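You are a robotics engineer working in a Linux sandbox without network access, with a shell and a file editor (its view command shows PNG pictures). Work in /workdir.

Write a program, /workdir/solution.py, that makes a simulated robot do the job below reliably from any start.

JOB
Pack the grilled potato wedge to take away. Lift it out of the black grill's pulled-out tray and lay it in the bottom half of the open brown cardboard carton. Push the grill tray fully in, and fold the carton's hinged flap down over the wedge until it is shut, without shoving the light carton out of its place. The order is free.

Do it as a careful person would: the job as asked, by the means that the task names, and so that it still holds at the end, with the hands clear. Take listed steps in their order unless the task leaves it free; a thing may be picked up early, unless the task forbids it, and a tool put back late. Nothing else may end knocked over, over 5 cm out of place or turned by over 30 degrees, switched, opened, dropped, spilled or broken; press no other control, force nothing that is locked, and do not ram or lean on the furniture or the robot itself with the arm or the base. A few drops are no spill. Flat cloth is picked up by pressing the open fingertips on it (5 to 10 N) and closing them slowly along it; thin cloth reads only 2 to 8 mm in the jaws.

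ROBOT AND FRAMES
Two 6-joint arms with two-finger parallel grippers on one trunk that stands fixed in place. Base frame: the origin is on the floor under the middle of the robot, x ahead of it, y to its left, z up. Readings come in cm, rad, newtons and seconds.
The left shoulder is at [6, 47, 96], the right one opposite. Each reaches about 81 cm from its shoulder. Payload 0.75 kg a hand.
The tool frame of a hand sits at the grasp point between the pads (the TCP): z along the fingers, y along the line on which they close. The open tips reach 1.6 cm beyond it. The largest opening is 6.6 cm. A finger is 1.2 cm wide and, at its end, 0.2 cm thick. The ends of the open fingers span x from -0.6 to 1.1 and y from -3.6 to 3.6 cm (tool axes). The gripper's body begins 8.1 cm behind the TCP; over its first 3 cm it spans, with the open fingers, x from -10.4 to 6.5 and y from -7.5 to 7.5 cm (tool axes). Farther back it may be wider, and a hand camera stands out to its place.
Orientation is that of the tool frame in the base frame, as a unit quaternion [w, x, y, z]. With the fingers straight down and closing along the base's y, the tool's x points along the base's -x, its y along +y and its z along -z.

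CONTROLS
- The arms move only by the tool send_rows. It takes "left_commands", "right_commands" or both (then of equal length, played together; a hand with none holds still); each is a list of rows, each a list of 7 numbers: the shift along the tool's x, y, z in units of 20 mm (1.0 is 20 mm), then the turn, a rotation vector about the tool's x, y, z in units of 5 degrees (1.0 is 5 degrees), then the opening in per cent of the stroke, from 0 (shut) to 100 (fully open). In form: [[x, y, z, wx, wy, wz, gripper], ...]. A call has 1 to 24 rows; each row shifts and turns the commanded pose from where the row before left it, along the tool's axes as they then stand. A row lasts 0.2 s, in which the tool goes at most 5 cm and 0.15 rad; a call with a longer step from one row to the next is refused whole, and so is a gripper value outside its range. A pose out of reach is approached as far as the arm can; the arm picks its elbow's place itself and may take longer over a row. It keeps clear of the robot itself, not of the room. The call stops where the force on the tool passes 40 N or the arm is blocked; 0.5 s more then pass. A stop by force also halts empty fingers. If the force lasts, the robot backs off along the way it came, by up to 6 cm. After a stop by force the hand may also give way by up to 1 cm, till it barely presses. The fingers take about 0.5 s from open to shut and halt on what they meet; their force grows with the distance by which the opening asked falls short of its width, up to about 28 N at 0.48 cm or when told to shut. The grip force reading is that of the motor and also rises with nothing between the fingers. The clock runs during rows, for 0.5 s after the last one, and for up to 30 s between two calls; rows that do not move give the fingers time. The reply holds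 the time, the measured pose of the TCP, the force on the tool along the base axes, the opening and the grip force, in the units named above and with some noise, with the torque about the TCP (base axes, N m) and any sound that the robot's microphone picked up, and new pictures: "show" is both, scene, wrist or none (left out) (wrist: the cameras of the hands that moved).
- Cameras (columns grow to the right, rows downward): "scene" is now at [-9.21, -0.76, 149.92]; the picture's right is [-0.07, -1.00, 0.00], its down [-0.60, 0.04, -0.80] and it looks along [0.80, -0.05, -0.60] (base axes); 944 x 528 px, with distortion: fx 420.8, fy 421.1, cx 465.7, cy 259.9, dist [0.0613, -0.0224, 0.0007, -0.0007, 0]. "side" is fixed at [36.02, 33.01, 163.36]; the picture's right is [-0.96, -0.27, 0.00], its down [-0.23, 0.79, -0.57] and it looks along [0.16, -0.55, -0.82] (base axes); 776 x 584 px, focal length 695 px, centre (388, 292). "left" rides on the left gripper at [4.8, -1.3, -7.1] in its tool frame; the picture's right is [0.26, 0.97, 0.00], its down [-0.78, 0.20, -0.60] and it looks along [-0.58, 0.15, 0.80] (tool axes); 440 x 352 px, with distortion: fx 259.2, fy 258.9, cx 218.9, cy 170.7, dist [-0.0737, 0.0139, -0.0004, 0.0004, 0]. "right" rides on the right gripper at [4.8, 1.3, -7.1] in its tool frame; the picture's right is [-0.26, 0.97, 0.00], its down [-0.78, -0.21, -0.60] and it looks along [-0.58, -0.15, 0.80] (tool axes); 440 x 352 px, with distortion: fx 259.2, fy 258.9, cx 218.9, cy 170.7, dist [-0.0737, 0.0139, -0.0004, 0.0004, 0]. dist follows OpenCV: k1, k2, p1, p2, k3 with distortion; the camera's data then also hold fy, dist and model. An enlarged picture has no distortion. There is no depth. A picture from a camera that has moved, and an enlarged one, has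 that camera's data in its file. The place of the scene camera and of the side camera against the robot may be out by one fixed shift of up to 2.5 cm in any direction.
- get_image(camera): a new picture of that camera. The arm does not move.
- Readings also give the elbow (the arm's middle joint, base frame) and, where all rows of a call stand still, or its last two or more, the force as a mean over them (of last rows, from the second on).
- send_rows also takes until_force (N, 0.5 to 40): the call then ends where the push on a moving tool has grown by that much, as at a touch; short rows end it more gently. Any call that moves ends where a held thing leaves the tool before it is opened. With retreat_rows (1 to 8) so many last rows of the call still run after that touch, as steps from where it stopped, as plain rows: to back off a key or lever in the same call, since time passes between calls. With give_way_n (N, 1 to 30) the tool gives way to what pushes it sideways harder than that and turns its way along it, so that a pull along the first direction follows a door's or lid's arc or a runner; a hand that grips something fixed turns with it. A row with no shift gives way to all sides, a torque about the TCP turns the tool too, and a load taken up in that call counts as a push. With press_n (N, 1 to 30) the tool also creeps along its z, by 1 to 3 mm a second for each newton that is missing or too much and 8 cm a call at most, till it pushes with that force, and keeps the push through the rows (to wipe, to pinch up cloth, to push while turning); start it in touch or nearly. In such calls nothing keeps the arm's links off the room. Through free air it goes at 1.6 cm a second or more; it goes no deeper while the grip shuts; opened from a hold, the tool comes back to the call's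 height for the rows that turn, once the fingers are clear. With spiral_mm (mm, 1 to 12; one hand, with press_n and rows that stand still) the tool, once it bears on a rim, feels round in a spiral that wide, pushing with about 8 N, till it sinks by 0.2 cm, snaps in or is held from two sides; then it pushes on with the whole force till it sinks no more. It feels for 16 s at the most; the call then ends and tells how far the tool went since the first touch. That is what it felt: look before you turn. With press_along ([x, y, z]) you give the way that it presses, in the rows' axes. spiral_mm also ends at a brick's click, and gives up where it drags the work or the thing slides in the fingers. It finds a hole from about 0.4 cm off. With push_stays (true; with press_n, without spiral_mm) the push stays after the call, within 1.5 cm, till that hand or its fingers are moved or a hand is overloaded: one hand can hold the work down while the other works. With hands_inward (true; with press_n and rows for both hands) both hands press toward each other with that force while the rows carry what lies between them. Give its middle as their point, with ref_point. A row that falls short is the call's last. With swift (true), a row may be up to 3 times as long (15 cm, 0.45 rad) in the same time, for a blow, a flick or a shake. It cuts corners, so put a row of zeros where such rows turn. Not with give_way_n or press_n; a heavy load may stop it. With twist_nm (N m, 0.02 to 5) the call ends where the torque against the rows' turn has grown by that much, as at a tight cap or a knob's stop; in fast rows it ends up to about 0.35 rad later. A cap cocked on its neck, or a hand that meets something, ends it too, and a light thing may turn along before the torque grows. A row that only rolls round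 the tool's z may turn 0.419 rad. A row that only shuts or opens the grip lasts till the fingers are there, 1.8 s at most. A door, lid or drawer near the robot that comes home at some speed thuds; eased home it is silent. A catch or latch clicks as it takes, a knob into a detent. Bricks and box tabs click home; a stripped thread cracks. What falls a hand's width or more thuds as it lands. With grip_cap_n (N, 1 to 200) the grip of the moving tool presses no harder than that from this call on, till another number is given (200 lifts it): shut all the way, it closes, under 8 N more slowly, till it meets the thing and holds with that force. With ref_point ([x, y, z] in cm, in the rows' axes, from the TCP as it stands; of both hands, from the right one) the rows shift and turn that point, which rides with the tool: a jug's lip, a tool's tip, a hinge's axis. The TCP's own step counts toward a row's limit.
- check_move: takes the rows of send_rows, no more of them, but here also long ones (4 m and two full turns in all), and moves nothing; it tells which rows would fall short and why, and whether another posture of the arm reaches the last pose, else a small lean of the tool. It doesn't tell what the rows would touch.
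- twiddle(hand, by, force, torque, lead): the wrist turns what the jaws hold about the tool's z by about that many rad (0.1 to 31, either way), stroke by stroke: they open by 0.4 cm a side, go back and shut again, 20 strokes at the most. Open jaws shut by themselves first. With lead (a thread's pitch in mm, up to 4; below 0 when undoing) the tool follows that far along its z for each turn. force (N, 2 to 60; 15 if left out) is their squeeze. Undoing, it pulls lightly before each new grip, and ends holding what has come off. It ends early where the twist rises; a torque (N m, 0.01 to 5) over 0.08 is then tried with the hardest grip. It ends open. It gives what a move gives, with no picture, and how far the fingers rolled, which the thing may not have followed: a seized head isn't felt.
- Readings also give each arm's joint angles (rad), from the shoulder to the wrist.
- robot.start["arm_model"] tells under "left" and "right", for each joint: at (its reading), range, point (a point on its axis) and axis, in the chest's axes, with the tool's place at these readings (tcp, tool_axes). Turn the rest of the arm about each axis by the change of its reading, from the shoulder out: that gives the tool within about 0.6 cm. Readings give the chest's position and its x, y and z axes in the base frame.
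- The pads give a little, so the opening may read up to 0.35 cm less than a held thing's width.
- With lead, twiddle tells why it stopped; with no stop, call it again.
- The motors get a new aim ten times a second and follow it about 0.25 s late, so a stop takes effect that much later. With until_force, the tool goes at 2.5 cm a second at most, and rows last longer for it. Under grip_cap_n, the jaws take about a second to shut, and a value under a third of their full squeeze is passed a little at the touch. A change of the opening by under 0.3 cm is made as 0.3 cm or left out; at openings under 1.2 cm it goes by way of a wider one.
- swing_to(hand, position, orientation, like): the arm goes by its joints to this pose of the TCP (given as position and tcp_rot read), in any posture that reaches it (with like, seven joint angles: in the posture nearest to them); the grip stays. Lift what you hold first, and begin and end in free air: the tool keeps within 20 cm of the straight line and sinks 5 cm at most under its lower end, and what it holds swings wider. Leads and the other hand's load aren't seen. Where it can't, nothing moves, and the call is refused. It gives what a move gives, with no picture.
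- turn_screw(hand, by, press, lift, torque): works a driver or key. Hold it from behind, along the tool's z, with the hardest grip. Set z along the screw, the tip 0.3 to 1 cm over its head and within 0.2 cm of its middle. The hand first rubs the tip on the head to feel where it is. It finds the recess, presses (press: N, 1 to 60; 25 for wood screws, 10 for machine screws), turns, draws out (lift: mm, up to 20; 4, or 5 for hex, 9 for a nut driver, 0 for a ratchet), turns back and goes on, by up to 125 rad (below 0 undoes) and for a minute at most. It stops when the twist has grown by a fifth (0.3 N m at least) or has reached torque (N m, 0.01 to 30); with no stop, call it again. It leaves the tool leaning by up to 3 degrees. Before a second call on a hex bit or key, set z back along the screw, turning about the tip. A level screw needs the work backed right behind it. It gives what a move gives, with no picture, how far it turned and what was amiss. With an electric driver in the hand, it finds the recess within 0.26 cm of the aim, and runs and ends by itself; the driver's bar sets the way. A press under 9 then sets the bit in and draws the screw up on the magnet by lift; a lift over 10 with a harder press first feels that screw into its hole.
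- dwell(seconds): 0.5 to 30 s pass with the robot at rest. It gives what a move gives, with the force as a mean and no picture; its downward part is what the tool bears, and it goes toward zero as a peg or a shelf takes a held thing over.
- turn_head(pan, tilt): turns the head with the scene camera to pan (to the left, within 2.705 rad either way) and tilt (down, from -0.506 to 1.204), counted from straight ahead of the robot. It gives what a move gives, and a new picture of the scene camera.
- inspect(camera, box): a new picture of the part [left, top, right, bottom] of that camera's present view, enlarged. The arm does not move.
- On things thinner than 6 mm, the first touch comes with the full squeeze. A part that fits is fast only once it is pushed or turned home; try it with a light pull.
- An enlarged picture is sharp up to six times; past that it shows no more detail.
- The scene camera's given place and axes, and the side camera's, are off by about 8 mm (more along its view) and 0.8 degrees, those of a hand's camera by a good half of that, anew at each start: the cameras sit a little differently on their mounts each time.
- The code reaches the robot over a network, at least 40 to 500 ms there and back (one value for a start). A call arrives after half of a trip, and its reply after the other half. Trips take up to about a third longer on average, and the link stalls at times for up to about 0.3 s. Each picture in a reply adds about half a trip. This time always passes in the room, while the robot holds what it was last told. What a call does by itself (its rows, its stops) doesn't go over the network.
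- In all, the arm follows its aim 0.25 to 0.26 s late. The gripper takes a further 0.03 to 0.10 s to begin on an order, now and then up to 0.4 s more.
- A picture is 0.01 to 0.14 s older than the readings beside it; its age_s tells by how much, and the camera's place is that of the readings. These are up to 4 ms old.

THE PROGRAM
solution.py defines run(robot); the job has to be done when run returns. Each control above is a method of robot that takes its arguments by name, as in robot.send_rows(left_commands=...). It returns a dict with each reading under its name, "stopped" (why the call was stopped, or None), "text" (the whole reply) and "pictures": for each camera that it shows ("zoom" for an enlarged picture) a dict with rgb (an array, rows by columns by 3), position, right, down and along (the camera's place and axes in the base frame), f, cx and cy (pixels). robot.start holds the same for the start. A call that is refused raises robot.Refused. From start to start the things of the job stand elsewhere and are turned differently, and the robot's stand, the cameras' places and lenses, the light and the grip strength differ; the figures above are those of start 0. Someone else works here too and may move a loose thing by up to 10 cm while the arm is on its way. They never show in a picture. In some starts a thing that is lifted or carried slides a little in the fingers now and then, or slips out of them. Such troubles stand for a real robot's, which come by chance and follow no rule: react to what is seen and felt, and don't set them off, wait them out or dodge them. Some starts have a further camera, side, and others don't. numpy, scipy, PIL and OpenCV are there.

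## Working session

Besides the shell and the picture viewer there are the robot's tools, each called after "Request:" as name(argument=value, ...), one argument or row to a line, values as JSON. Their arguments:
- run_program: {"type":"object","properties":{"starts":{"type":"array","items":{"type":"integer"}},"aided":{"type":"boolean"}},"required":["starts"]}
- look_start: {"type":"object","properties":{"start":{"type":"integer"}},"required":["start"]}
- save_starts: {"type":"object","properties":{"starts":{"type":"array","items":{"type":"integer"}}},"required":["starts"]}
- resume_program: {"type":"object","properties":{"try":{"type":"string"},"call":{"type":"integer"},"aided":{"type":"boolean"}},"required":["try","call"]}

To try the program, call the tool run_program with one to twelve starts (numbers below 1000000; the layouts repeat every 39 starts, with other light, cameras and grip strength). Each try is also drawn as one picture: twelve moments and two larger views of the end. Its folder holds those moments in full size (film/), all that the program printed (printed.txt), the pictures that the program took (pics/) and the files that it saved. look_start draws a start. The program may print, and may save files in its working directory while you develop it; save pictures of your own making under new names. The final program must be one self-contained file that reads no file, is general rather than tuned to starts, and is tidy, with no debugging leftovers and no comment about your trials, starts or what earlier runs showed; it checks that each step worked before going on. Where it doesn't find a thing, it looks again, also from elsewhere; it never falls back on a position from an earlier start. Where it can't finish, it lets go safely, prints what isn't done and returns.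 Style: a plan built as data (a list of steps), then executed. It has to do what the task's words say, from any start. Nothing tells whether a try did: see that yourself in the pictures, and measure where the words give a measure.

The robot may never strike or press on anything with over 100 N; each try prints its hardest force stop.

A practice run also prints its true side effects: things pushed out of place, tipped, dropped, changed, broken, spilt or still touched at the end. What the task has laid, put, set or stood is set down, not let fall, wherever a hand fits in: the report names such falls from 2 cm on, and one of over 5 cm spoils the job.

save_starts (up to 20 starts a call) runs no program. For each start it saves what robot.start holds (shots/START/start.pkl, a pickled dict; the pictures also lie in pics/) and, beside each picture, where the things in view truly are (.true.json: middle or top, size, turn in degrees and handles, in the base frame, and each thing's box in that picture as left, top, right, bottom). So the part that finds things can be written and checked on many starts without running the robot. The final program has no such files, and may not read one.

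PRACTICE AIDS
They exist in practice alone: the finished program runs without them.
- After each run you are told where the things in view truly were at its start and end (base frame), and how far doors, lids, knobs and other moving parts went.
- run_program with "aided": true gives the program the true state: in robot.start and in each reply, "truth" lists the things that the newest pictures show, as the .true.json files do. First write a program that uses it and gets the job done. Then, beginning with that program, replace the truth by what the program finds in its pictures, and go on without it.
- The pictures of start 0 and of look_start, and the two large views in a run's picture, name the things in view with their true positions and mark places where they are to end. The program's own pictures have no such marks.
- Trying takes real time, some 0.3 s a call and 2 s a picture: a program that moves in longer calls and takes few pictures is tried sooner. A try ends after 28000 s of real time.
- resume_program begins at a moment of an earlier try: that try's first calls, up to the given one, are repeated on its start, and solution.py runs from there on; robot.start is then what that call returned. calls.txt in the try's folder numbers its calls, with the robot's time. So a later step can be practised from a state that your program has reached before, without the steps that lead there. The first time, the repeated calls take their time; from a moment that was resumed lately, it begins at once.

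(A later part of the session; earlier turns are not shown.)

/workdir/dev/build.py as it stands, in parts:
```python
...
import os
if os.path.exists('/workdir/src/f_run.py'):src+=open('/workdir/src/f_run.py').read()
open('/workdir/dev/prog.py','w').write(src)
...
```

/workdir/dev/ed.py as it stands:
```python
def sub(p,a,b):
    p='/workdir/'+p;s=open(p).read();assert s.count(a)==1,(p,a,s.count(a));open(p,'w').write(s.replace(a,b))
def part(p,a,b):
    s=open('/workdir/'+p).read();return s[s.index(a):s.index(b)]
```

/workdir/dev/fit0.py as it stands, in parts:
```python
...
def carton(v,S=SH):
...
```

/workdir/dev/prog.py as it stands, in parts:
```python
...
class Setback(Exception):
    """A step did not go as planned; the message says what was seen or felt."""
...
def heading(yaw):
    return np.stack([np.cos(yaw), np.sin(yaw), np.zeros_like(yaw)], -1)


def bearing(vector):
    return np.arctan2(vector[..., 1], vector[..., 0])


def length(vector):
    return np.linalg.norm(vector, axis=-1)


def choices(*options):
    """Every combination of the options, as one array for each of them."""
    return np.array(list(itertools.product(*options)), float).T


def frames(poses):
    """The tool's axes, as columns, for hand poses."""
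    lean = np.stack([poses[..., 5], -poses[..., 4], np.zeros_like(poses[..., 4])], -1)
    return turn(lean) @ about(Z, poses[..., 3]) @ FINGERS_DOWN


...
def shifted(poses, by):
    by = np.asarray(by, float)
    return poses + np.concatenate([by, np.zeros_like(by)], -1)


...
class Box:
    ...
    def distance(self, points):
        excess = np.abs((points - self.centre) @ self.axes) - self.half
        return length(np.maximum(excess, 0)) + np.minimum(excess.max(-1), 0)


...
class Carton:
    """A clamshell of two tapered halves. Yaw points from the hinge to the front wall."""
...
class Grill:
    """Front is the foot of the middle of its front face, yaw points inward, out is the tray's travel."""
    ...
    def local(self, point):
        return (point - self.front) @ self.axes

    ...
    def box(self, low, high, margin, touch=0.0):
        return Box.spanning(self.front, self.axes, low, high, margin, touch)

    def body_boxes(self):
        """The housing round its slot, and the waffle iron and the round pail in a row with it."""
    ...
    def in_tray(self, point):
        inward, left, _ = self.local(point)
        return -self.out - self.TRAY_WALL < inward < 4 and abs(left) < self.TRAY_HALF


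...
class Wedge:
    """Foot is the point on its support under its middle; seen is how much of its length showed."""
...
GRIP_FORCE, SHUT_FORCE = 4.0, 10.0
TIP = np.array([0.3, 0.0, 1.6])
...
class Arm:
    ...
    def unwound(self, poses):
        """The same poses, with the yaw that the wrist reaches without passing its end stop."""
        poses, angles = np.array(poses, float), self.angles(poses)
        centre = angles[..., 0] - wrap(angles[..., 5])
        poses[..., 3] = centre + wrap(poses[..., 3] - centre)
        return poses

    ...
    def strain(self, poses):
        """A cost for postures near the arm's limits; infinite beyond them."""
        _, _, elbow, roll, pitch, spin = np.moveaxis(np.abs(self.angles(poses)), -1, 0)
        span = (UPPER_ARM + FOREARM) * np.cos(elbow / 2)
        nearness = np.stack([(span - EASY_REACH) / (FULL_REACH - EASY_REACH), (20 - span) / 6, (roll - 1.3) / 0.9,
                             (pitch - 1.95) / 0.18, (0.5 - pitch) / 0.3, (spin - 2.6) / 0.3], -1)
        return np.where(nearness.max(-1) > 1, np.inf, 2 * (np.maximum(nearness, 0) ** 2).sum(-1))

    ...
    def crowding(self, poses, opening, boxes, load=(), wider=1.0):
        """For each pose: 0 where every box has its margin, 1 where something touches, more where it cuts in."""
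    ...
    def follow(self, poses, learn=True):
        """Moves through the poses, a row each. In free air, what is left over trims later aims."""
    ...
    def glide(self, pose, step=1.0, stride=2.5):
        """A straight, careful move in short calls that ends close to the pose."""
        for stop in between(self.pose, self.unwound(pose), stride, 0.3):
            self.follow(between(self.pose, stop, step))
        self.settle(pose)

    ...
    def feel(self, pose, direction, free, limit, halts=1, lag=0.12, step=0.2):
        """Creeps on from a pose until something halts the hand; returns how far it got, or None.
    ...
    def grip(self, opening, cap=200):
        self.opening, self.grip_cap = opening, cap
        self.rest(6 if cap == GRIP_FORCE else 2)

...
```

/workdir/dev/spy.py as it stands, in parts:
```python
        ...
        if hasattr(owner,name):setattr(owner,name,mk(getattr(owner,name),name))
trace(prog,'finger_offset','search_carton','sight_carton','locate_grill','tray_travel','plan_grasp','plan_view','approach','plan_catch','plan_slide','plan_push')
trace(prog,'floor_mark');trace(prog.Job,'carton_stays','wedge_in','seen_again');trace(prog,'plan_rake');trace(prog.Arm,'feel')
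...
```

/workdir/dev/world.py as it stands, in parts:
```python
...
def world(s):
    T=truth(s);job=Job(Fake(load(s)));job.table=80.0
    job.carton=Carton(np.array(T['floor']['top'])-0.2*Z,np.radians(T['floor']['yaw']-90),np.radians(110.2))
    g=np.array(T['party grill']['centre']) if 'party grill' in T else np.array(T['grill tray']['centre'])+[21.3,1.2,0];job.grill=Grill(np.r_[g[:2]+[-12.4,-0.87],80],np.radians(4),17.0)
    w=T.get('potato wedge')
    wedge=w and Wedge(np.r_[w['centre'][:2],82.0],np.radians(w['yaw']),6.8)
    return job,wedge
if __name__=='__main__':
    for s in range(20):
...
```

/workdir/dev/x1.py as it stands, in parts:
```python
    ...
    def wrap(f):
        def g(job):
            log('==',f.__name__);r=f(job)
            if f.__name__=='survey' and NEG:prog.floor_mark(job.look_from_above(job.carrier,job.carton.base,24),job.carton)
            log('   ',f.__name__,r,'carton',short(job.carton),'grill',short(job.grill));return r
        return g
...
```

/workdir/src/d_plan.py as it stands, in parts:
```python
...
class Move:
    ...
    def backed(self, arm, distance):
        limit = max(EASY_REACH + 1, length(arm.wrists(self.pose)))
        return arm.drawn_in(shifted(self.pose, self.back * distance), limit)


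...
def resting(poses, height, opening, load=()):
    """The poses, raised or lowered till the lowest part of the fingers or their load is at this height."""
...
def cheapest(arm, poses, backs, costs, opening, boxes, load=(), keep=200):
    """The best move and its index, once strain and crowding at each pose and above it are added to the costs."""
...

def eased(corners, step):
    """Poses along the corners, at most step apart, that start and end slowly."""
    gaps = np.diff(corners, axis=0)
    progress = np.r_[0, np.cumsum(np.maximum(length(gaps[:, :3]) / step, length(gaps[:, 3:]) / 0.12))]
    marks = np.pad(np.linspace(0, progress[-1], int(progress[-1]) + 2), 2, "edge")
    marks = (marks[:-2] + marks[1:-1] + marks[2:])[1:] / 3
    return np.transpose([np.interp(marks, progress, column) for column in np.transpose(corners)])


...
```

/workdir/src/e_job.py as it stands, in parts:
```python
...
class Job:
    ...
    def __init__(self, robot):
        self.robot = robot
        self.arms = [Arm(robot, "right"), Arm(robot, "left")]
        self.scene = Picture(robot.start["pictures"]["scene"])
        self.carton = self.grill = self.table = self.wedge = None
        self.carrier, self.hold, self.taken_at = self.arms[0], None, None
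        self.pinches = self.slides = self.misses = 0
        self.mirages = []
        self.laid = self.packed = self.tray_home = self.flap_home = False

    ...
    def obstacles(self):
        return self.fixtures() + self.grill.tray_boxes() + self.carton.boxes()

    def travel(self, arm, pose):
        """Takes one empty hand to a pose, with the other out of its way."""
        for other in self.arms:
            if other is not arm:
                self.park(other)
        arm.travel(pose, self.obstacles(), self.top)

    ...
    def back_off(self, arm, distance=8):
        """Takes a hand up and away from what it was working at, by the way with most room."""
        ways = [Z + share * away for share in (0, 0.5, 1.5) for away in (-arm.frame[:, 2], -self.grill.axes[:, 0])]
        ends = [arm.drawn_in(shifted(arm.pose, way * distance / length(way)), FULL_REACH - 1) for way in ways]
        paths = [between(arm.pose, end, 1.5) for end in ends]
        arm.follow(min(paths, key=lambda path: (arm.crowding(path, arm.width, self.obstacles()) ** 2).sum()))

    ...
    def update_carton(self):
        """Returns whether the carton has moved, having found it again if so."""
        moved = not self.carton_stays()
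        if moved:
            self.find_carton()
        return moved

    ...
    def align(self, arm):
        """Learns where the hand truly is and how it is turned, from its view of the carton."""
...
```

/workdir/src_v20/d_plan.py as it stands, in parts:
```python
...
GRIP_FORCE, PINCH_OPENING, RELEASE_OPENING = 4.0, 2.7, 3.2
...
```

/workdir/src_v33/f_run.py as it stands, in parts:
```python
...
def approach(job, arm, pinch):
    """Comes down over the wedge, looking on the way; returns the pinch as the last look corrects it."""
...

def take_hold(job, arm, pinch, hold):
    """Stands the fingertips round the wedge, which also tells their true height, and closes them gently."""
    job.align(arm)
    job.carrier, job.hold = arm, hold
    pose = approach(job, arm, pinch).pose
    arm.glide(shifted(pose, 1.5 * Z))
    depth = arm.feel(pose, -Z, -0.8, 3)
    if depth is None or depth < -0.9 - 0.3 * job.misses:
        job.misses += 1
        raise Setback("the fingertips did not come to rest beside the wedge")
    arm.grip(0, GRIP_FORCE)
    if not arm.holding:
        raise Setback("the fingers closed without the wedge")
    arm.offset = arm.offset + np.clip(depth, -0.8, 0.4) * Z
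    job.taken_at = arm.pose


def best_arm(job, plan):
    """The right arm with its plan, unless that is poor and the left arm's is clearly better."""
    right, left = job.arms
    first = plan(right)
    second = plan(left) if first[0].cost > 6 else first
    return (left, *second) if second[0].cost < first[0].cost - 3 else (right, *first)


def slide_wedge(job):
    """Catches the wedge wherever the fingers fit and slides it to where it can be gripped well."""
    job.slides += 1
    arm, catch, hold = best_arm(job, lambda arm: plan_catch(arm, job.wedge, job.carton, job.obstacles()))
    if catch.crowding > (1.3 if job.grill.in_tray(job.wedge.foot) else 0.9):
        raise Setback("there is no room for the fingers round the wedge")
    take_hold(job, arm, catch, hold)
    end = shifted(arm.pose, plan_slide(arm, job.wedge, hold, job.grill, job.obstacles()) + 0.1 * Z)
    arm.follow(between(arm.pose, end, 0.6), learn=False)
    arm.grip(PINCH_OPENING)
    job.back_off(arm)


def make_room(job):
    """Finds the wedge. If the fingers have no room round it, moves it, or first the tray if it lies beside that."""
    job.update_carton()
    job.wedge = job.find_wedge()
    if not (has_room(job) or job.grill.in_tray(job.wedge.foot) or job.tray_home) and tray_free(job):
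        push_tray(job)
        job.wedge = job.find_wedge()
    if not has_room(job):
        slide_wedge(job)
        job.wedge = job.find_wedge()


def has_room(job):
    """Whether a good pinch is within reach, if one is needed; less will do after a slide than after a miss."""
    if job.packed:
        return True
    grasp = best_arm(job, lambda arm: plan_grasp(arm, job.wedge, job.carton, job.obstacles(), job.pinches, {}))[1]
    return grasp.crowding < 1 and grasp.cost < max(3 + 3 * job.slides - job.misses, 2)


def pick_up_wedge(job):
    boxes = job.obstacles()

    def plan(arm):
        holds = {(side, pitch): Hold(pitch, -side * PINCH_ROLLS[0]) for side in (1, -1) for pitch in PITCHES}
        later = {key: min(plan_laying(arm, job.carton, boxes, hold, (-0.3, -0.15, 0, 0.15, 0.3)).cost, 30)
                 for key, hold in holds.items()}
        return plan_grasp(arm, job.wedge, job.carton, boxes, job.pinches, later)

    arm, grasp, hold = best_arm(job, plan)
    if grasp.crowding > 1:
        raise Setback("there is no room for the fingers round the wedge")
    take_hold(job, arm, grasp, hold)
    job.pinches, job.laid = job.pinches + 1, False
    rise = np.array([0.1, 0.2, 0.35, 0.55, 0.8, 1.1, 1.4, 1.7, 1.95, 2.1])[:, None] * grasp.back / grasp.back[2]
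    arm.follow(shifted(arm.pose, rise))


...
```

```bash
cd /workdir && cp -r src src_v34 && cat dev/ed.py dev/build.py dev/x1.py && python3 - <<'E'
import sys;sys.path.insert(0,'dev')
from ed import sub
sub('src/d_plan.py','''def eased(corners, step):''','''def plan_sweep(arm, wedge, carton, grill, boxes):
    """The start and the shifts of a stroke of the shut fingers along the carton's wall, behind the wedge and out."""
    outward = carton.yaw + np.round((bearing(wedge.foot - carton.base) - carton.yaw) / (np.pi / 2)) * np.pi / 2
    out, along = heading(outward), heading(outward + np.pi / 2)
    way, gap, spin, lean, lead = choices((1, -1), (1.1, 1.5, 2, 2.6, 3.4, 4.4), np.arange(8) * np.pi / 4,
                                         np.arange(2, 7) * 0.15, (-0.3, 0, 0.3))
    onward, inside = way[:, None] * along, (wedge.foot - carton.base) @ out - Carton.FLOOR - gap
    poses = np.c_[wedge.foot - inside[:, None] * out - 5.5 * onward, outward + spin,
                  (lead[:, None] * onward - lean[:, None] * out)[:, :2]]
    poses = arm.unwound(resting(shifted(poses, -frames(poses) @ TIP), wedge.foot[2], 0))
    shifts = np.array([far * onward + wide * out for far, wide in ((0, 0), (3, 0), (6, 0), (7.5, 2.5), (8.5, 5.5))])
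    on_the_way = np.max([arm.crowding(shifted(poses, shift), 0, boxes) for shift in shifts], axis=0)
    left_at = wedge.foot + shifts[-1] / 2 + 3 * onward
    costs = (12 * on_the_way ** 2 + arm.strain(shifted(poses, shifts)).max(0) + 2 * gap + lean + np.abs(lead)
             + 20 * np.maximum(0.5 - inside, 0) ** 2
             + 3 * np.maximum(2 - Grill.TABLE_EDGE - grill.local(left_at)[:, 0], 0)
             + np.maximum(5 - np.min([box.distance(left_at) for box in grill.body_boxes()], axis=0), 0))
    move, best = cheapest(arm, poses, -frames(poses)[..., 2], costs, 0, boxes)
    return replace(move, crowding=max(move.crowding, on_the_way[best])), shifts[:, best]


def eased(corners, step):''')
sub('src/e_job.py','self.laid = self.packed = self.tray_home','self.fumbled = self.laid = self.packed = self.tray_home')
sub('src/f_run.py','''def take_hold(job, arm, pinch, hold):
    """Stands the fingertips round the wedge, which also tells their true height, and closes them gently."""
    job.align(arm)
    job.carrier, job.hold = arm, hold
    pose = approach(job, arm, pinch).pose
    arm.glide(shifted(pose, 1.5 * Z))
    depth = arm.feel(pose, -Z, -0.8, 3)
    if depth is None or depth < -0.9 - 0.3 * job.misses:
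        job.misses += 1
        raise Setback("the fingertips did not come to rest beside the wedge")
    arm.grip(0, GRIP_FORCE)
    if not arm.holding:
        raise Setback("the fingers closed without the wedge")
    arm.offset = arm.offset + np.clip(depth, -0.8, 0.4) * Z
    job.taken_at = arm.pose
''','''def touch_down(job, arm, pose):
    """Stands the fingertips on what the wedge lies on; returns how much lower than the pose that is."""
    arm.glide(shifted(pose, 1.5 * Z))
    depth = arm.feel(pose, -Z, -0.8, 3)
    if depth is None or depth < -0.9 - 0.3 * job.misses:
        job.misses += 1
        raise Setback("the fingertips did not come to rest beside the wedge")
    return depth


def take_hold(job, arm, pinch, hold, most_crowding):
    """Stands the fingertips round the wedge, which also tells their true height, and closes them gently."""
    job.fumbled = True
    if pinch.crowding > most_crowding:
        raise Setback("there is no room for the fingers round the wedge")
    job.align(arm)
    job.carrier, job.hold = arm, hold
    depth = touch_down(job, arm, approach(job, arm, pinch).pose)
    arm.grip(0, GRIP_FORCE)
    if not arm.holding:
        raise Setback("the fingers closed without the wedge")
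    arm.offset = arm.offset + np.clip(depth, -0.8, 0.4) * Z
    job.taken_at, job.fumbled = arm.pose, False
''')
sub('src/f_run.py','''    if catch.crowding > (1.3 if job.grill.in_tray(job.wedge.foot) else 0.9):
        raise Setback("there is no room for the fingers round the wedge")
    take_hold(job, arm, catch, hold)
''','''    take_hold(job, arm, catch, hold, 1.3 if job.grill.in_tray(job.wedge.foot) else 0.9)
''')
sub('src/f_run.py','''    if grasp.crowding > 1:
        raise Setback("there is no room for the fingers round the wedge")
    take_hold(job, arm, grasp, hold)
''','''    take_hold(job, arm, grasp, hold, 1.0)
''')
sub('src/f_run.py','''def make_room(job):''','''def cornered(job):
    """Whether the wedge lies or leans close by the carton, and the last try to take it has failed."""
    return job.fumbled and job.carton.gap(job.wedge.foot) < 6.5 and not job.grill.in_tray(job.wedge.foot)


def sweep_wedge(job):
    """Sweeps the wedge away from the carton's wall with the shut fingers."""
    job.fumbled = False
    arm, start, shifts = best_arm(job, lambda arm: plan_sweep(arm, job.wedge, job.carton, job.grill, job.obstacles()))
    if start.crowding > 0.95 or start.cost > 60:
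        raise Setback("there is no room for the fingers between the wedge and the carton")
    job.align(arm)
    job.carrier = arm
    arm.grip(0, SHUT_FORCE)
    job.travel(arm, start.backed(arm, 7))
    depth = touch_down(job, arm, start.pose)
    arm.follow(eased(shifted(start.pose, shifts + (0.2 - depth) * Z), 0.6), learn=False)
    job.back_off(arm)
    job.update_carton()


def make_room(job):''')
sub('src/f_run.py','''        slide_wedge(job)
        job.wedge''','''        (sweep_wedge if cornered(job) else slide_wedge)(job)
        job.wedge''')
sub('src/f_run.py','''    if job.packed:
        return True
    grasp =''','''    if job.packed or cornered(job):
        return job.packed
    grasp =''')
sub('dev/spy.py',"'plan_catch','plan_slide'","'plan_catch','plan_sweep','plan_slide'")
E
python3 dev/build.py
cat > dev/t_sweep.py <<'E'
from world import *
import time
from multiprocessing import Pool
def one(s):
    job,_=world(s);job.grill=replace(job.grill,out=0.0);c=job.carton;out=[]
    for q in range(4):
        n=heading(c.yaw+q*np.pi/2);t=heading(c.yaw+q*np.pi/2+np.pi/2)
        w=Wedge(c.base+8.0*n+1*t,c.yaw+q*np.pi/2+np.pi/2,6.8)
        t0=time.time()
        arm,m,sh=best_arm(job,lambda a:plan_sweep(a,w,c,job.grill,job.obstacles()))
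        tip=m.pose[:3]+frames(m.pose)@TIP
        out.append(f'{np.degrees(wrap(c.yaw+q*np.pi/2)):5.0f} {arm.side[0]} cr{m.crowding:.2f} c{m.cost:3.0f} r{(tip-c.base)@n:4.1f} l{length(m.pose[4:]):.2f}')
    return f'{s:2d} '+' | '.join(out)+f' {time.time()-t0:.1f}s'
if __name__=='__main__':
    with Pool(2) as P:print('\n'.join(P.map(one,range(20))))
E
cd dev && python3 t_sweep.py
```

```text
def sub(p,a,b):
    p='/workdir/'+p;s=open(p).read();assert s.count(a)==1,(p,a,s.count(a));open(p,'w').write(s.replace(a,b))
def part(p,a,b):
    s=open('/workdir/'+p).read();return s[s.index(a):s.index(b)]
import sys
parts=['a_base.py','b_vision.py','c_arm.py','d_plan.py','e_job.py']
src=''.join(open('/workdir/src/'+f).read() for f in parts)
import os
if os.path.exists('/workdir/src/f_run.py'):src+=open('/workdir/src/f_run.py').read()
open('/workdir/dev/prog.py','w').write(src)
if len(sys.argv)>1 and sys.argv[1]=='final':open('/workdir/solution.py','w').write(src)
elif len(sys.argv)>1:open('/workdir/solution.py','w').write(open('/workdir/dev/'+sys.argv[1]).read())
import sys;sys.path.insert(0,'/workdir/dev')
from spy import *
NEG=False
def run(robot):
    def wrap(f):
        def g(job):
            log('==',f.__name__);r=f(job)
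            if f.__name__=='survey' and NEG:prog.floor_mark(job.look_from_above(job.carrier,job.carton.base,24),job.carton)
            log('   ',f.__name__,r,'carton',short(job.carton),'grill',short(job.grill));return r
        return g
    for k,s in enumerate(prog.PLAN):
        prog.PLAN[k]=dataclasses.replace(s,act=wrap(s.act),check=wrap(s.check))
        if s is prog.SEARCH:prog.SEARCH=prog.PLAN[k]
    wf=prog.floor_mark
    def wof(p,c):
        pickle.dump((p,c,TRUTH.get('potato wedge'),TRUTH.get('floor')),open(f'floor_{CALLS[0]:03d}.pkl','wb'));return wf(p,c)
    prog.floor_mark=wof
    ff=prog.fit_carton
    def fc(p,c,start,spread,pivot):
        r=ff(p,c,start,spread,pivot)
        if list(spread[:3])==[1,1,0.1]:
            log('> stays',round(r.overlap,2),round(r.matched,2),round(r.carton.differs(c),2))
            if r.overlap<0.86 or r.carton.differs(c)>0.7:pickle.dump((p,c),open(f'stay_{CALLS[0]:03d}.pkl','wb'))
        return r
    prog.fit_carton=fc
    prog.print=lambda *a:(log('PRINT',*a),print(*[str(x)[:110].replace('the ','') for x in a]))
    try:prog.run(Spy(robot))
    except Exception:log(traceback.format_exc());print('failed',traceback.format_exc()[-400:])
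 0  -162 r cr0.28 c  7 r 7.5 l0.75 |   -72 r cr1.62 c 52 r 7.5 l0.42 |    18 r crinf cinf r 6.6 l0.42 |   108 l cr0.28 c  7 r 7.5 l0.75 2.0s
 1    -3 r crinf cinf r 6.6 l0.42 |    87 l cr0.27 c  7 r 7.5 l0.90 |   177 r cr1.57 c 59 r 7.5 l0.95 |   -93 r cr0.36 c 17 r 7.5 l0.81 1.5s
 2    -1 r crinf cinf r 6.6 l0.42 |    89 l cr0.27 c  7 r 7.5 l0.90 |   179 l cr1.82 c 60 r 6.6 l0.81 |   -91 r cr1.11 c 37 r 7.5 l0.42 1.5s
 3   -76 r cr0.84 c 23 r 7.5 l0.54 |    14 l cr1.69 c 74 r 6.6 l0.42 |   104 l cr1.54 c 73 r 8.1 l0.95 |  -166 r cr0.96 c 29 r 7.5 l0.42 1.7s
 4    32 l cr1.99 c 67 r 6.6 l0.42 |   122 l cr0.42 c 10 r 7.5 l0.67 |  -148 r cr1.75 c 76 r 7.0 l0.75 |   -58 r cr4.22 c241 r 7.5 l0.67 1.9s
 5   -66 r cr0.76 c 20 r 7.5 l0.54 |    24 r crinf cinf r 6.6 l0.42 |   114 l cr1.77 c 66 r 7.5 l0.67 |  -156 r cr0.52 c 18 r 7.5 l0.45 1.9s
 6    91 l cr0.38 c  9 r 7.5 l0.81 |  -179 r cr0.90 c 40 r 7.5 l0.30 |   -89 r cr1.64 c 70 r 7.0 l0.90 |     1 r crinf cinf r 6.6 l0.42 1.7s
 7   -71 r cr0.98 c 28 r 7.0 l0.54 |    19 l cr3.68 c207 r 6.6 l0.42 |   109 l cr1.77 c 69 r 7.5 l0.67 |  -161 r cr1.20 c 42 r 6.6 l0.45 1.5s
 8   -96 r cr0.28 c  8 r 7.5 l0.75 |    -6 r crinf cinf r 6.6 l0.42 |    84 l cr1.65 c 59 r 7.5 l0.90 |   174 r cr0.59 c 18 r 7.5 l0.45 1.7s
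 9    55 l cr0.71 c 15 r 7.5 l0.54 |   145 l cr0.53 c 12 r 7.5 l0.45 |  -125 r cr1.82 c 74 r 6.6 l0.81 |   -35 r crinf cinf r 6.6 l0.42 1.3s
10   -74 r cr0.44 c 10 r 7.5 l0.67 |    16 r cr2.85 c125 r 7.5 l0.30 |   106 l cr1.73 c 76 r 7.0 l0.67 |  -164 r cr1.99 c 81 r 6.6 l0.45 1.5s
11    71 l cr0.27 c  7 r 7.5 l0.95 |   161 l cr0.53 c 11 r 7.5 l0.45 |  -109 r cr1.67 c 73 r 6.6 l0.95 |   -19 r crinf cinf r 6.6 l0.42 1.3s
12   173 r cr1.63 c 50 r 6.6 l0.42 |   -97 r cr0.49 c 10 r 7.5 l0.81 |    -7 l cr2.31 c131 r 6.6 l0.42 |    83 l cr0.28 c  7 r 7.5 l0.75 1.4s
13  -131 r cr0.61 c 17 r 7.5 l0.54 |   -41 r cr2.94 c124 r 7.0 l0.54 |    49 l cr2.25 c 99 r 7.0 l0.42 |   139 r cr0.61 c 15 r 7.5 l0.54 1.6s
14   152 r cr0.50 c 12 r 7.5 l0.45 |  -118 r cr0.32 c  8 r 7.5 l0.67 |   -28 r cr2.35 c134 r 6.6 l0.42 |    62 l cr0.34 c 13 r 7.5 l0.95 1.4s
15  -171 r cr0.28 c 21 r 7.5 l0.75 |   -81 r cr0.32 c  8 r 7.5 l0.81 |     9 r crinf cinf r 6.6 l0.42 |    99 l cr0.35 c  8 r 7.5 l0.75 1.4s
16  -116 r cr0.32 c  8 r 7.5 l0.67 |   -26 r crinf cinf r 6.6 l0.42 |    64 l cr1.65 c 57 r 7.5 l0.90 |   154 l cr0.50 c 11 r 7.5 l0.45 1.4s
17   -94 r cr2.10 c 70 r 7.5 l0.30 |    -4 r crinf cinf r 6.6 l0.42 |    86 l cr1.65 c 62 r 7.5 l0.90 |   176 r cr0.27 c  7 r 7.5 l0.90 1.6s
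18   -15 r crinf cinf r 6.6 l0.42 |    75 l cr0.26 c  7 r 7.5 l0.81 |   165 r cr1.57 c 70 r 7.5 l0.95 |  -105 r cr0.29 c  7 r 7.5 l0.81 1.4s
19    13 r crinf cinf r 6.6 l0.42 |   103 l cr0.38 c  9 r 7.5 l0.81 |  -167 r cr1.75 c 84 r 7.0 l0.75 |   -77 r cr0.62 c 16 r 7.5 l0.81 1.5s
```

```bash
cd /workdir && for s in 6 2 5; do grep -n get_image runs/043_start$s/calls.txt | head -2; done; grep -n -B3 -A6 -i 'left the tool\|held' runs/042_start82/calls.txt | cut -c1-140 | head -20; sed -n 44,56p runs/042_start82/calls.txt | cut -c1-140
```

```text
51:51 81.4 s get_image
83:83 113.9 s get_image
51:51 75.5 s get_image
44 58.5 s send_rows
45 61.1 s send_rows
46 61.9 s send_rows
47 62.0 s inspect
48 66.0 s send_rows
49 70.2 s send_rows
50 70.3 s inspect
51 71.3 s send_rows
52 71.4 s inspect
53 71.6 s inspect
54 71.8 s inspect
55 74.7 s send_rows
56 76.0 s send_rows
```

```bash
cd /workdir && python3 - <<'E'
import sys;sys.path.insert(0,'dev')
from ed import sub,part
old=part('src/d_plan.py','def plan_sweep','def eased')
sub('src/d_plan.py',old,'''def plan_sweep(arm, wedge, carton, grill, boxes):
    """The start and the shifts of a stroke of the shut fingers along the carton's wall, which may veer outward."""
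    outward = carton.yaw + np.round((bearing(wedge.foot - carton.base) - carton.yaw) / (np.pi / 2)) * np.pi / 2
    out, along = heading(outward), heading(outward + np.pi / 2)
    way, gap, spin, lean, lead, veer = choices((1, -1), (1.2, 1.8, 2.4, 3.1, 4.2), np.arange(8) * np.pi / 4,
                                               np.arange(1, 7) * 0.15, np.arange(-2, 3) * 0.35, (0, 0.5, 1.1))
    onward, inside = way[:, None] * along, (wedge.foot - carton.base) @ out - Carton.FLOOR - gap
    poses = np.c_[wedge.foot - inside[:, None] * out - 5.5 * onward, outward + spin,
                  (lead[:, None] * onward - lean[:, None] * out)[:, :2]]
    poses = arm.unwound(resting(shifted(poses, -frames(poses) @ TIP), wedge.foot[2], 0))
    veered = np.cos(veer)[:, None] * onward + np.sin(veer)[:, None] * out
    shifts = np.array([first * onward + then * veered for first, then in ((0, 0), (3, 0), (6, 0), (6, 2.5), (6, 5))])
    left_at = wedge.foot + 5 * onward + 3 * veered
    costs = (arm.strain(shifted(poses, shifts)).max(0) + gap + lean + np.abs(lead) - 2 * veer
             + 10 * np.maximum(0.5 - inside, 0) ** 2
             + 3 * np.maximum(1 - Grill.TABLE_EDGE - grill.local(left_at)[:, 0], 0)
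             + np.maximum(5 - np.min([box.distance(left_at) for box in grill.body_boxes()], axis=0), 0))
    live, on_the_way = np.isfinite(costs), np.zeros(len(costs))
    for shift in shifts[1:] if live.any() else ():
        on_the_way[live] = np.maximum(on_the_way[live], arm.crowding(shifted(poses, shift)[live], 0, boxes))
    move, best = cheapest(arm, poses, -frames(poses)[..., 2], costs + 20 * on_the_way ** 4, 0, boxes)
    return replace(move, crowding=max(move.crowding, on_the_way[best])), shifts[:, best]


''')
E
python3 dev/build.py; cd dev; sed -i 's/l{length(m.pose\[4:\]):.2f}/l{length(m.pose[4:]):.1f} v{sh[-1]@n:.0f}/' t_sweep.py; python3 t_sweep.py
```

```text
 0  -162 r cr0.40 c  2 r 7.3 l0.7 v4 |   -72 r cr1.40 c 29 r 7.3 l0.9 v4 |    18 l cr2.24 c219 r 6.7 l0.7 v4 |   108 l cr0.40 c  3 r 7.3 l0.8 v4 2.8s
 1    -3 r crinf cinf r 6.7 l0.7 v0 |    87 l cr0.37 c  2 r 7.3 l0.9 v4 |   177 r cr1.36 c105 r 8.6 l0.8 v0 |   -93 r cr0.63 c 12 r 7.9 l0.7 v4 2.3s
 2    -1 l cr4.26 c2099 r 6.7 l0.7 v4 |    89 l cr0.37 c  3 r 7.3 l0.9 v4 |   179 l cr1.59 c128 r 7.9 l1.0 v0 |   -91 r cr1.07 c 23 r 7.9 l0.8 v4 2.4s
 3   -76 r cr0.61 c 10 r 7.9 l0.6 v4 |    14 l cr1.76 c 98 r 6.7 l0.8 v4 |   104 l cr1.73 c121 r 8.6 l0.8 v4 |  -166 r cr0.47 c  7 r 7.9 l0.4 v2 5.1s
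 4    32 l cr1.40 c 92 r 6.7 l0.7 v4 |   122 l cr0.21 c  4 r 7.9 l0.7 v4 |  -148 r cr1.71 c180 r 7.3 l0.8 v4 |   -58 r cr3.71 c552 r 6.7 l0.4 v4 2.3s
 5   -66 r cr0.49 c  9 r 7.9 l0.6 v4 |    24 r cr1.94 c118 r 6.7 l0.4 v0 |   114 l cr1.73 c123 r 8.6 l0.8 v4 |  -156 r cr0.28 c  5 r 7.9 l0.5 v2 2.6s
 6    91 l cr0.18 c  3 r 7.9 l0.8 v4 |  -179 r cr0.47 c 13 r 7.9 l0.6 v-0 |   -89 r cr1.14 c102 r 9.7 l0.9 v4 |     1 r cr1.78 c156 r 6.7 l0.4 v0 0.8s
 7   -71 r cr0.83 c 14 r 7.9 l0.6 v4 |    19 l cr1.97 c199 r 6.7 l0.4 v2 |   109 l cr2.04 c137 r 8.6 l0.8 v4 |  -161 r cr0.84 c 14 r 7.9 l0.3 v2 3.5s
 8   -96 r cr0.13 c  3 r 7.9 l0.6 v4 |    -6 r cr1.87 c215 r 6.7 l0.4 v-0 |    84 l cr1.14 c100 r 9.7 l0.9 v4 |   174 r cr0.28 c  5 r 7.9 l0.4 v2 2.3s
 9    55 l cr0.55 c  5 r 7.3 l0.7 v4 |   145 l cr0.35 c  5 r 7.9 l0.5 v4 |  -125 r cr1.59 c157 r 7.9 l0.8 v0 |   -35 r cr3.69 c934 r 6.7 l0.7 v2 0.8s
10   -74 r cr0.59 c  7 r 7.9 l0.7 v4 |    16 r cr1.38 c 95 r 6.7 l0.4 v2 |   106 l cr1.77 c163 r 8.6 l0.8 v4 |  -164 r cr1.19 c 47 r 7.3 l0.3 v-0 3.1s
11    71 l cr0.10 c  3 r 7.9 l0.7 v4 |   161 l cr0.28 c  3 r 7.9 l0.4 v4 |  -109 r cr1.43 c108 r 8.6 l0.8 v4 |   -19 r cr3.55 c1465 r 6.7 l0.7 v-0 0.2s
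12   173 r cr0.68 c 13 r 7.9 l0.3 v-0 |   -97 r cr0.42 c  4 r 7.9 l0.8 v4 |    -7 l cr1.90 c274 r 6.7 l0.7 v-0 |    83 l cr0.40 c  2 r 7.3 l0.8 v4 2.3s
13  -131 r cr0.41 c  8 r 7.9 l0.9 v4 |   -41 r cr1.53 c 70 r 7.9 l0.7 v2 |    49 l cr1.65 c190 r 8.6 l0.9 v4 |   139 r cr0.48 c  8 r 7.9 l0.6 v4 4.1s
14   152 r cr0.28 c  4 r 7.9 l0.4 v4 |  -118 r cr0.12 c  3 r 7.9 l0.7 v4 |   -28 r cr1.88 c262 r 6.7 l0.4 v-0 |    62 l cr0.19 c  7 r 7.9 l0.7 v4 1.4s
15  -171 r cr0.14 c  8 r 7.9 l0.7 v0 |   -81 r cr0.14 c  3 r 7.9 l0.8 v4 |     9 l cr1.72 c197 r 8.6 l0.7 v4 |    99 l cr0.17 c  3 r 7.9 l0.6 v4 2.5s
16  -116 r cr0.10 c  3 r 7.9 l0.7 v4 |   -26 r cr2.07 c135 r 6.7 l0.7 v2 |    64 l cr1.14 c100 r 9.7 l0.9 v4 |   154 l cr0.28 c  3 r 7.9 l0.4 v4 3.2s
17   -94 r cr1.36 c 41 r 8.6 l0.8 v4 |    -4 r crinf cinf r 6.7 l0.7 v0 |    86 l cr1.14 c105 r 9.7 l0.9 v4 |   176 r cr0.40 c  2 r 7.3 l0.7 v4 1.6s
18   -15 r cr1.14 c 53 r 7.9 l0.7 v0 |    75 l cr0.37 c  3 r 7.3 l0.9 v4 |   165 r cr1.82 c128 r 9.7 l0.9 v0 |  -105 r cr0.10 c  3 r 7.9 l0.7 v4 2.7s
19    13 r cr1.79 c170 r 6.7 l0.4 v-0 |   103 l cr0.22 c  3 r 7.9 l0.7 v4 |  -167 r cr1.76 c195 r 6.7 l0.4 v-0 |   -77 r cr0.49 c  8 r 7.9 l0.6 v4 2.6s
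```

```bash
cd /workdir && python3 dev/build.py x1.py
```

```text
(no output)
```

Request:
resume_program(
  try="043_start5",
  call=51,
  aided=true,
)

```text
start 5: the program ran to its end; ended at 632 s after 424 calls; force stops 0; side effects: none; picture: runs/044_start5/film.png
truly, at the start (base frame, cm): potato wedge middle [43.3, -39.1, 82.7], turned 0.0 degrees; burger box top [33.9, -6.5, 80.2], turned 24.0 degrees; grill tray middle [40.2, -35.2, 82.2], slid to 17.0 (shut 0.0, open 19.0); burger box lid middle [29.3, 3.8, 89.0], turned to 110.2 degrees (shut 0.0, open 165.0); mince toast middle [43.0, 77.0, 97.8], turned -20.0 degrees; glass plate middle [43.0, 77.0, 96.7], turned -90.0 degrees; baking tray middle [53.5, 77.5, 96.2], turned 0.0 degrees; party grill middle [61.5, -34.0, 84.6], turned -86.0 degrees; tongs middle [62.1, 77.9, 97.5], turned -20.0 degrees; white cheese piece middle [38.0, 20.0, 81.5], turned -90.0 degrees; food box middle [62.8, 78.5, 98.9], turned 0.0 degrees; burger box middle [33.9, -6.5, 81.8], turned 24.0 degrees; olive tongs middle [66.6, 20.4, 90.7], turned -85.0 degrees; tongs arm middle [64.1, 79.6, 97.4], turned to -0.0 degrees (shut 0.0, open 15.0)
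truly, at the end (base frame, cm): potato wedge middle [35.1, -7.9, 81.1], turned 30.0 degrees; burger box top [34.1, -6.2, 80.2], turned 24.0 degrees; grill tray middle [57.2, -34.0, 82.2], slid to 0.0 (shut 0.0, open 19.0); burger box lid middle [34.1, -6.3, 86.2], turned to -0.0 degrees (shut 0.0, open 165.0); white cheese piece middle [38.0, 20.0, 81.5], turned -90.0 degrees; baking tray middle [53.5, 77.5, 96.2], turned 0.0 degrees
truly, parts that move: grill tray slides from 0 (shut) to 190 (open) mm: 170 at the start, -0 to 170 on the way, 0 at the end; burger box lid turns from 0 (shut) to 165 (open) degrees: 110.2 at the start, -0 to 115.5 on the way, -0 at the end; tongs arm turns from 0 (shut) to 15 (open) degrees: -0 at the start, -0 to -0 on the way, -0 at the end; waffle iron lid turns from 0 (shut) to 84 (open) degrees: -0 at the start, -0 to -0 on the way, -0 at the end; olive tongs arm turns from 0 (shut) to 7 (open) degrees: -0 at the start, -0 to -0 on the way, -0 at the end
find wedge and make room round it: wedge lies otherwise than it first seemed
find wedge and make room round it: its check failed
find wedge and make room round it: right arm was stopped: stopped in row 3 (right hand): held thin
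find wedge and make room round it: its check failed
find wedge and make room round it: wedge is no longer where it was seen
find wedge and make room round it: its check failed
find wedge and make room round it: its check failed
find wedge and make room round it: right arm was stopped: stopped in row 5 (right hand): held thin
lift wedge out: right arm was stopped: stopped in row 8 (right hand): held thing left tool; th
Done: wedge is in carton, tray is in and flap is shut.
```

```bash
cd /workdir && grep -E 'wedge_in W|seen_again|plan_catch|plan_sweep|plan_slide|PRINT|wedge.centre|floor.top|^== (make|pick|lay)|> feel' runs/044_start5/log.txt | sed -E 's/F \[[^]]*\]//' | cut -c1-175 | head -90
```

```text
  #0 start wedge.centre=[36.0, -14.4, 84.2] floor.top=[33.9, -6.4, 80.2] floor.yaw=24.0 x lid.now=114.5  tray.now=16.91
  #1 77.3 r n2 [ 36.53 -14.89  86.75]  w 6.6 0.1   wedge.centre=[36.0, -14.5, 84.2] x lid.now=114.8
== make_room
> wedge_in Wedge([ 38.29 -17.06  80.11], -0.85, 5.28) [0.0s]
> wedge_in Wedge([ 39.41 -17.19  80.11], -0.89, 4.51) [0.0s]
> wedge_in Wedge([ 39.42 -17.2   80.11], -0.89, 4.49) [0.0s]
  #28 117.5 r n22 [ 43.19 -36.81  82.46]  w 0.0 0.1   wedge.centre=[36.2, -14.7, 82.8] x lid.now=114.9  tray.now=2.66
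> feel 2.52 [0.0s]
> wedge_in Wedge([ 37.01 -15.68  80.11], -1.09, 3.66) [0.0s]
> plan_catch (Move([ 37.46 -17.77  82.08   2.85  -0.17   0.21], [ 0.16 -0.21  0.96], 0.115, 6.82), Hold(0.22, -0.150, -2.25)) [0.9s]
> plan_catch (Move([ 37.63 -16.36  82.32  -0.29   0.53  -0.53], [-0.48  0.48  0.73], 1.42, 31.76), Hold(0.66, -0.35, 1.50)) [0.2s]
> seen_again Wedge([ 36.82 -15.55  80.11], -0.85, 3.71) [0.0s]
> seen_again Wedge([ 36.98 -15.63  80.11], -0.89, 3.58) [0.0s]
> seen_again Wedge([ 37.05 -15.76  80.11], -0.76, 3.49) [0.0s]
PRINT find the wedge and make room round it: the wedge lies otherwise than it first seemed
== make_room
> wedge_in Wedge([ 36.66 -15.45  80.11], -0.84, 4.03) [0.0s]
> plan_sweep (Move([ 31.08 -18.41  81.55  -2.73   0.08   0.69], [-0.07 -0.64  0.77], 0.23, 2.27), [[ 0.    0.    0.  ]
> feel -0.43 [0.0s]
  #95 201.7 r n21 [ 40.23 -19.    81.85]  w 0.0 0.1   wedge.centre=[35.8, -14.0, 80.7] floor.top=[33.9, -6.3, 80.2]
> wedge_in Wedge([ 36.11 -15.28  80.11], -0.190, 5.81) [0.0s]
PRINT find the wedge and make room round it: its check failed
== make_room
> wedge_in Wedge([ 36.15 -15.28  80.11], -0.187, 5.73) [0.0s]
> plan_catch (Move([ 38.92 -16.59  82.29   0.21   0.14   0.39], [-0.14 -0.38  0.92], 0.39, 6.89), Hold(0.22, 0.35, 2.25)) [0.8s]
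> plan_catch (Move([ 35.2  -14.94  82.32  -0.19   0.58  -0.47], [-0.53  0.42  0.73], 1.22, 26.75), Hold(0.66, -0.35, -0.75)) [0.1s]
> seen_again Wedge([ 36.89 -14.96  80.11], -0.26, 3.92) [0.0s]
> seen_again Wedge([ 36.89 -14.83  80.11], -0.20, 4.10) [0.0s]
> seen_again Wedge([ 36.77 -14.79  80.11], -0.149, 4.39) [0.0s]
> feel -0.23 [0.0s]
  #131 241.9 r n6 [ 38.83 -16.02  82.15]  w 0.0 22.2 stopped in row 3 (right hand): the held thing left the tool; the commanded pose is now the measured one ['stopped in row 3
PRINT find the wedge and make room round it: the right arm was stopped: stopped in row 3 (right hand): the held thing left the tool; the commanded pose is now the measured one
== make_room
> wedge_in Wedge([ 34.51 -16.58  80.11], 0.27, 6.35) [0.0s]
> plan_sweep (Move([ 29.33 -19.2   81.54  -2.73  -0.24   0.55], [ 0.23 -0.52  0.83], 0.33, 1.07), [[ 0.    0.    0.  ]
> feel -0.39 [0.0s]
  #156 283.1 r n21 [ 38.52 -19.93  82.21]  w 0.0 0.1   wedge.centre=[34.7, -15.2, 80.7]
> wedge_in Wedge([ 34.46 -15.77  80.11], 0.25, 5.76) [0.0s]
PRINT find the wedge and make room round it: its check failed
== make_room
> wedge_in Wedge([ 33.67 -16.15  80.11], 0.33, 4.36) [0.0s]
> plan_catch (Move([ 36.23 -16.68  82.19   1.13   0.06   0.95], [-0.05 -0.81  0.58], 0.47, 10.76), Hold(0.88, 0.35, 2.25)) [0.9s]
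> plan_catch (Move([ 33.85 -15.75  81.96  -3.21   0.63  -0.4 ], [-0.58  0.36  0.73], 1.26, 23.89), Hold(-0.66, 0.35, -0.75)) [0.1s]
! seen_again Setback('the wedge is no longer where it was seen')
PRINT find the wedge and make room round it: the wedge is no longer where it was seen
== make_room
> wedge_in Wedge([ 34.49 -16.59  80.11], 0.26, 6.28) [0.0s]
> plan_sweep (Move([ 29.3  -19.2   81.54  -2.73  -0.24   0.55], [ 0.23 -0.52  0.83], 0.31, 1.03), [[ 0.    0.    0.  ]
> feel -0.36 [0.0s]
  #197 342.1 r n21 [ 38.44 -19.92  82.19]  w 0.0 0.0   wedge.centre=[34.8, -15.1, 80.7]
> wedge_in Wedge([ 34.82 -16.36  80.11], 0.24, 6.29) [0.0s]
PRINT find the wedge and make room round it: its check failed
== make_room
> wedge_in Wedge([ 34.81 -16.34  80.11], 0.25, 6.30) [0.0s]
> plan_catch (Move([ 36.48 -17.31  81.96  -2.09   0.03   0.75], [-0.02 -0.68  0.73], 0.27, 6.93), Hold(-0.66, -0.35, -1.50)) [0.8s]
> plan_catch (Move([ 33.45 -15.88  81.96  -3.29   0.6   -0.45], [-0.55  0.41  0.73], 1.31, 24.76), Hold(-0.66, 0.35, 0.75)) [0.1s]
> seen_again Wedge([ 34.9  -15.45  80.11], 0.28, 6.71) [0.0s]
> seen_again Wedge([ 35.56 -15.17  80.11], 0.28, 5.61) [0.0s]
> seen_again Wedge([ 36.14 -14.94  80.11], 0.25, 4.55) [0.0s]
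  #233 385.8 r n1 [ 36.54 -15.81  82.4 ]  w 2.73 0.7   wedge.centre=[34.8, -15.2, 80.7]
> feel -0.52 [0.0s]
  #236 393.9 r n6 [ 36.54 -15.59  82.71]  w 0.62 3.2   wedge.centre=[35.1, -15.8, 80.7]
> plan_slide [ 3.44 -8.31  0.  ] [0.0s]
  #237 397.7 r n16 [ 39.99 -23.91  83.18]  w 0.0 11.2   wedge.centre=[35.2, -16.4, 80.7]
> wedge_in Wedge([ 34.85 -17.93  80.11], 0.59, 6.07) [0.0s]
PRINT find the wedge and make room round it: its check failed
== make_room
> wedge_in Wedge([ 34.98 -17.72  80.11], 0.58, 5.95) [0.0s]
> plan_catch (Move([ 35.99 -18.29  82.29   0.58  -0.01   0.41], [-0.18 -0.12  0.98], 0.085, 2.72), Hold(0.22, 0.35, 0.000)) [1.0s]
> seen_again Wedge([ 34.74 -17.32  80.11], 0.60, 6.15) [0.0s]
> seen_again Wedge([ 34.75 -17.24  80.11], 0.61, 6.12) [0.0s]
> seen_again Wedge([ 34.8  -17.22  80.11], 0.62, 6.18) [0.0s]
> feel 0.29 [0.0s]
  #278 442.2 r n6 [ 35.41 -18.01  82.18]  w 1.3 2.3   wedge.centre=[35.6, -17.0, 80.8]
> plan_slide [-3.44 -8.31  0.  ] [0.0s]
  #279 444.1 r n16 [ 34.42 -20.24  82.43]  w 0.0 2.0 stopped in row 5 (right hand): the held thing left the tool; the commanded pose is now the measured one ['stopped in row 5
PRINT find the wedge and make room round it: the right arm was stopped: stopped in row 5 (right hand): the held thing left the tool; the commanded pose is now the measured one
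== make_room
> wedge_in Wedge([ 35.23 -18.76  80.11], 0.48, 6.29) [0.0s]
> wedge_in Wedge([ 35.62 -19.08  80.11], 0.47, 6.36) [0.0s]
> wedge_in Wedge([ 35.59 -19.1   80.11], 0.48, 6.33) [0.0s]
== pick_up_wedge
> seen_again Wedge([ 35.63 -19.27  80.11], 0.46, 6.38) [0.0s]
> seen_again Wedge([ 35.58 -19.16  80.11], 0.47, 6.41) [0.0s]
> seen_again Wedge([ 35.58 -19.06  80.11], 0.47, 6.49) [0.0s]
> feel -0.048 [0.0s]
  #306 479.1 r n6 [ 35.84 -19.45  82.14]  w 1.28 2.2   wedge.centre=[35.9, -18.4, 80.7]
  #307 481.6 r n10 [ 35.16 -20.04  83.42]  w 0.0 5.1 stopped in row 8 (right hand): the held thing left the tool; the commanded pose is now the measured one ['stopped in row 8
PRINT lift the wedge out: the right arm was stopped: stopped in row 8 (right hand): the held thing left the tool; the commanded pose is now the measured one
== make_room
```

Request:
resume_program(
  try="043_start2",
  call=83,
  aided=true,
)

```text
start 2: the program ran to its end; ended at 594 s after 357 calls; force stops 0; side effects: none; picture: runs/045_start2/film.png
truly, at the start (base frame, cm): potato wedge middle [41.9, -36.8, 82.7], turned -65.0 degrees; burger box top [41.5, 3.3, 80.2], turned 89.0 degrees; grill tray middle [40.2, -35.2, 82.2], slid to 17.0 (shut 0.0, open 19.0); burger box lid middle [30.2, 3.6, 89.0], turned to 110.2 degrees (shut 0.0, open 165.0); burger box middle [41.5, 3.3, 81.8], turned 89.0 degrees; party grill middle [61.5, -34.0, 84.6], turned -86.0 degrees; white cheese piece middle [38.0, 20.0, 81.5], turned -90.0 degrees; waffle iron lid middle [63.2, -3.5, 86.5], turned to -0.0 degrees (shut 0.0, open 84.0); pail lid middle [65.8, 13.4, 95.9], turned -90.0 degrees; waffle iron middle [62.8, -3.5, 83.0], turned -90.0 degrees; olive tongs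 arm middle [64.7, 18.5, 88.8], turned to -0.0 degrees (shut 0.0, open 7.0)
truly, at the end (base frame, cm): potato wedge middle [41.2, 5.3, 81.0], turned 31.0 degrees; burger box top [41.7, 3.5, 80.2], turned 89.0 degrees; grill tray middle [57.2, -34.1, 82.2], slid to 0.0 (shut 0.0, open 19.0); burger box lid middle [41.8, 3.5, 86.2], turned to -0.0 degrees (shut 0.0, open 165.0); glass plate middle [43.0, 77.0, 96.7], turned -90.0 degrees; white cheese piece middle [38.0, 20.0, 81.5], turned -90.0 degrees; baking tray middle [53.5, 77.5, 96.2], turned 0.0 degrees; party grill middle [61.5, -34.0, 84.6], turned -86.0 degrees; grill switch middle [66.9, -54.7, 84.5], turned to -26.0 degrees (shut -26.0, open 26.0); roast peppers jar middle [62.2, 74.0, 136.6], turned -20.0 degrees
truly, parts that move: grill tray slides from 0 (shut) to 190 (open) mm: 170 at the start, -0 to 170 on the way, 0 at the end; burger box lid turns from 0 (shut) to 165 (open) degrees: 110.2 at the start, -0 to 110.4 on the way, -0 at the end; waffle iron lid turns from 0 (shut) to 84 (open) degrees: -0 at the start, -0 to -0 on the way, -0 at the end; olive tongs arm turns from 0 (shut) to 7 (open) degrees: -0 at the start, -0 to -0 on the way, -0 at the end; grill switch turns from -26 (shut) to 26 (open) degrees: -26 at the start, -26 to -26 on the way, -26 at the end
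find wedge and make room round it: wedge is no longer where it was seen
find wedge and make room round it: there is no room for fingers between wedge and carton
find wedge and make room round it: wedge is no longer where it was seen
find wedge and make room round it: there is no room for fingers between wedge and carton
find wedge and make room round it: wedge is no longer where it was seen
find wedge and make room round it: there is no room for fingers between wedge and carton
find wedge and make room round it: wedge is no longer where it was seen
find wedge and make room round it: there is no room for fingers between wedge and carton
find wedge and make room round it: fingers closed without wedge
find wedge and make room round it: there is no room for fingers between wedge and carton
lift wedge out: wedge lies otherwise than it first seemed
Done: wedge is in carton, tray is in and flap is shut.
```

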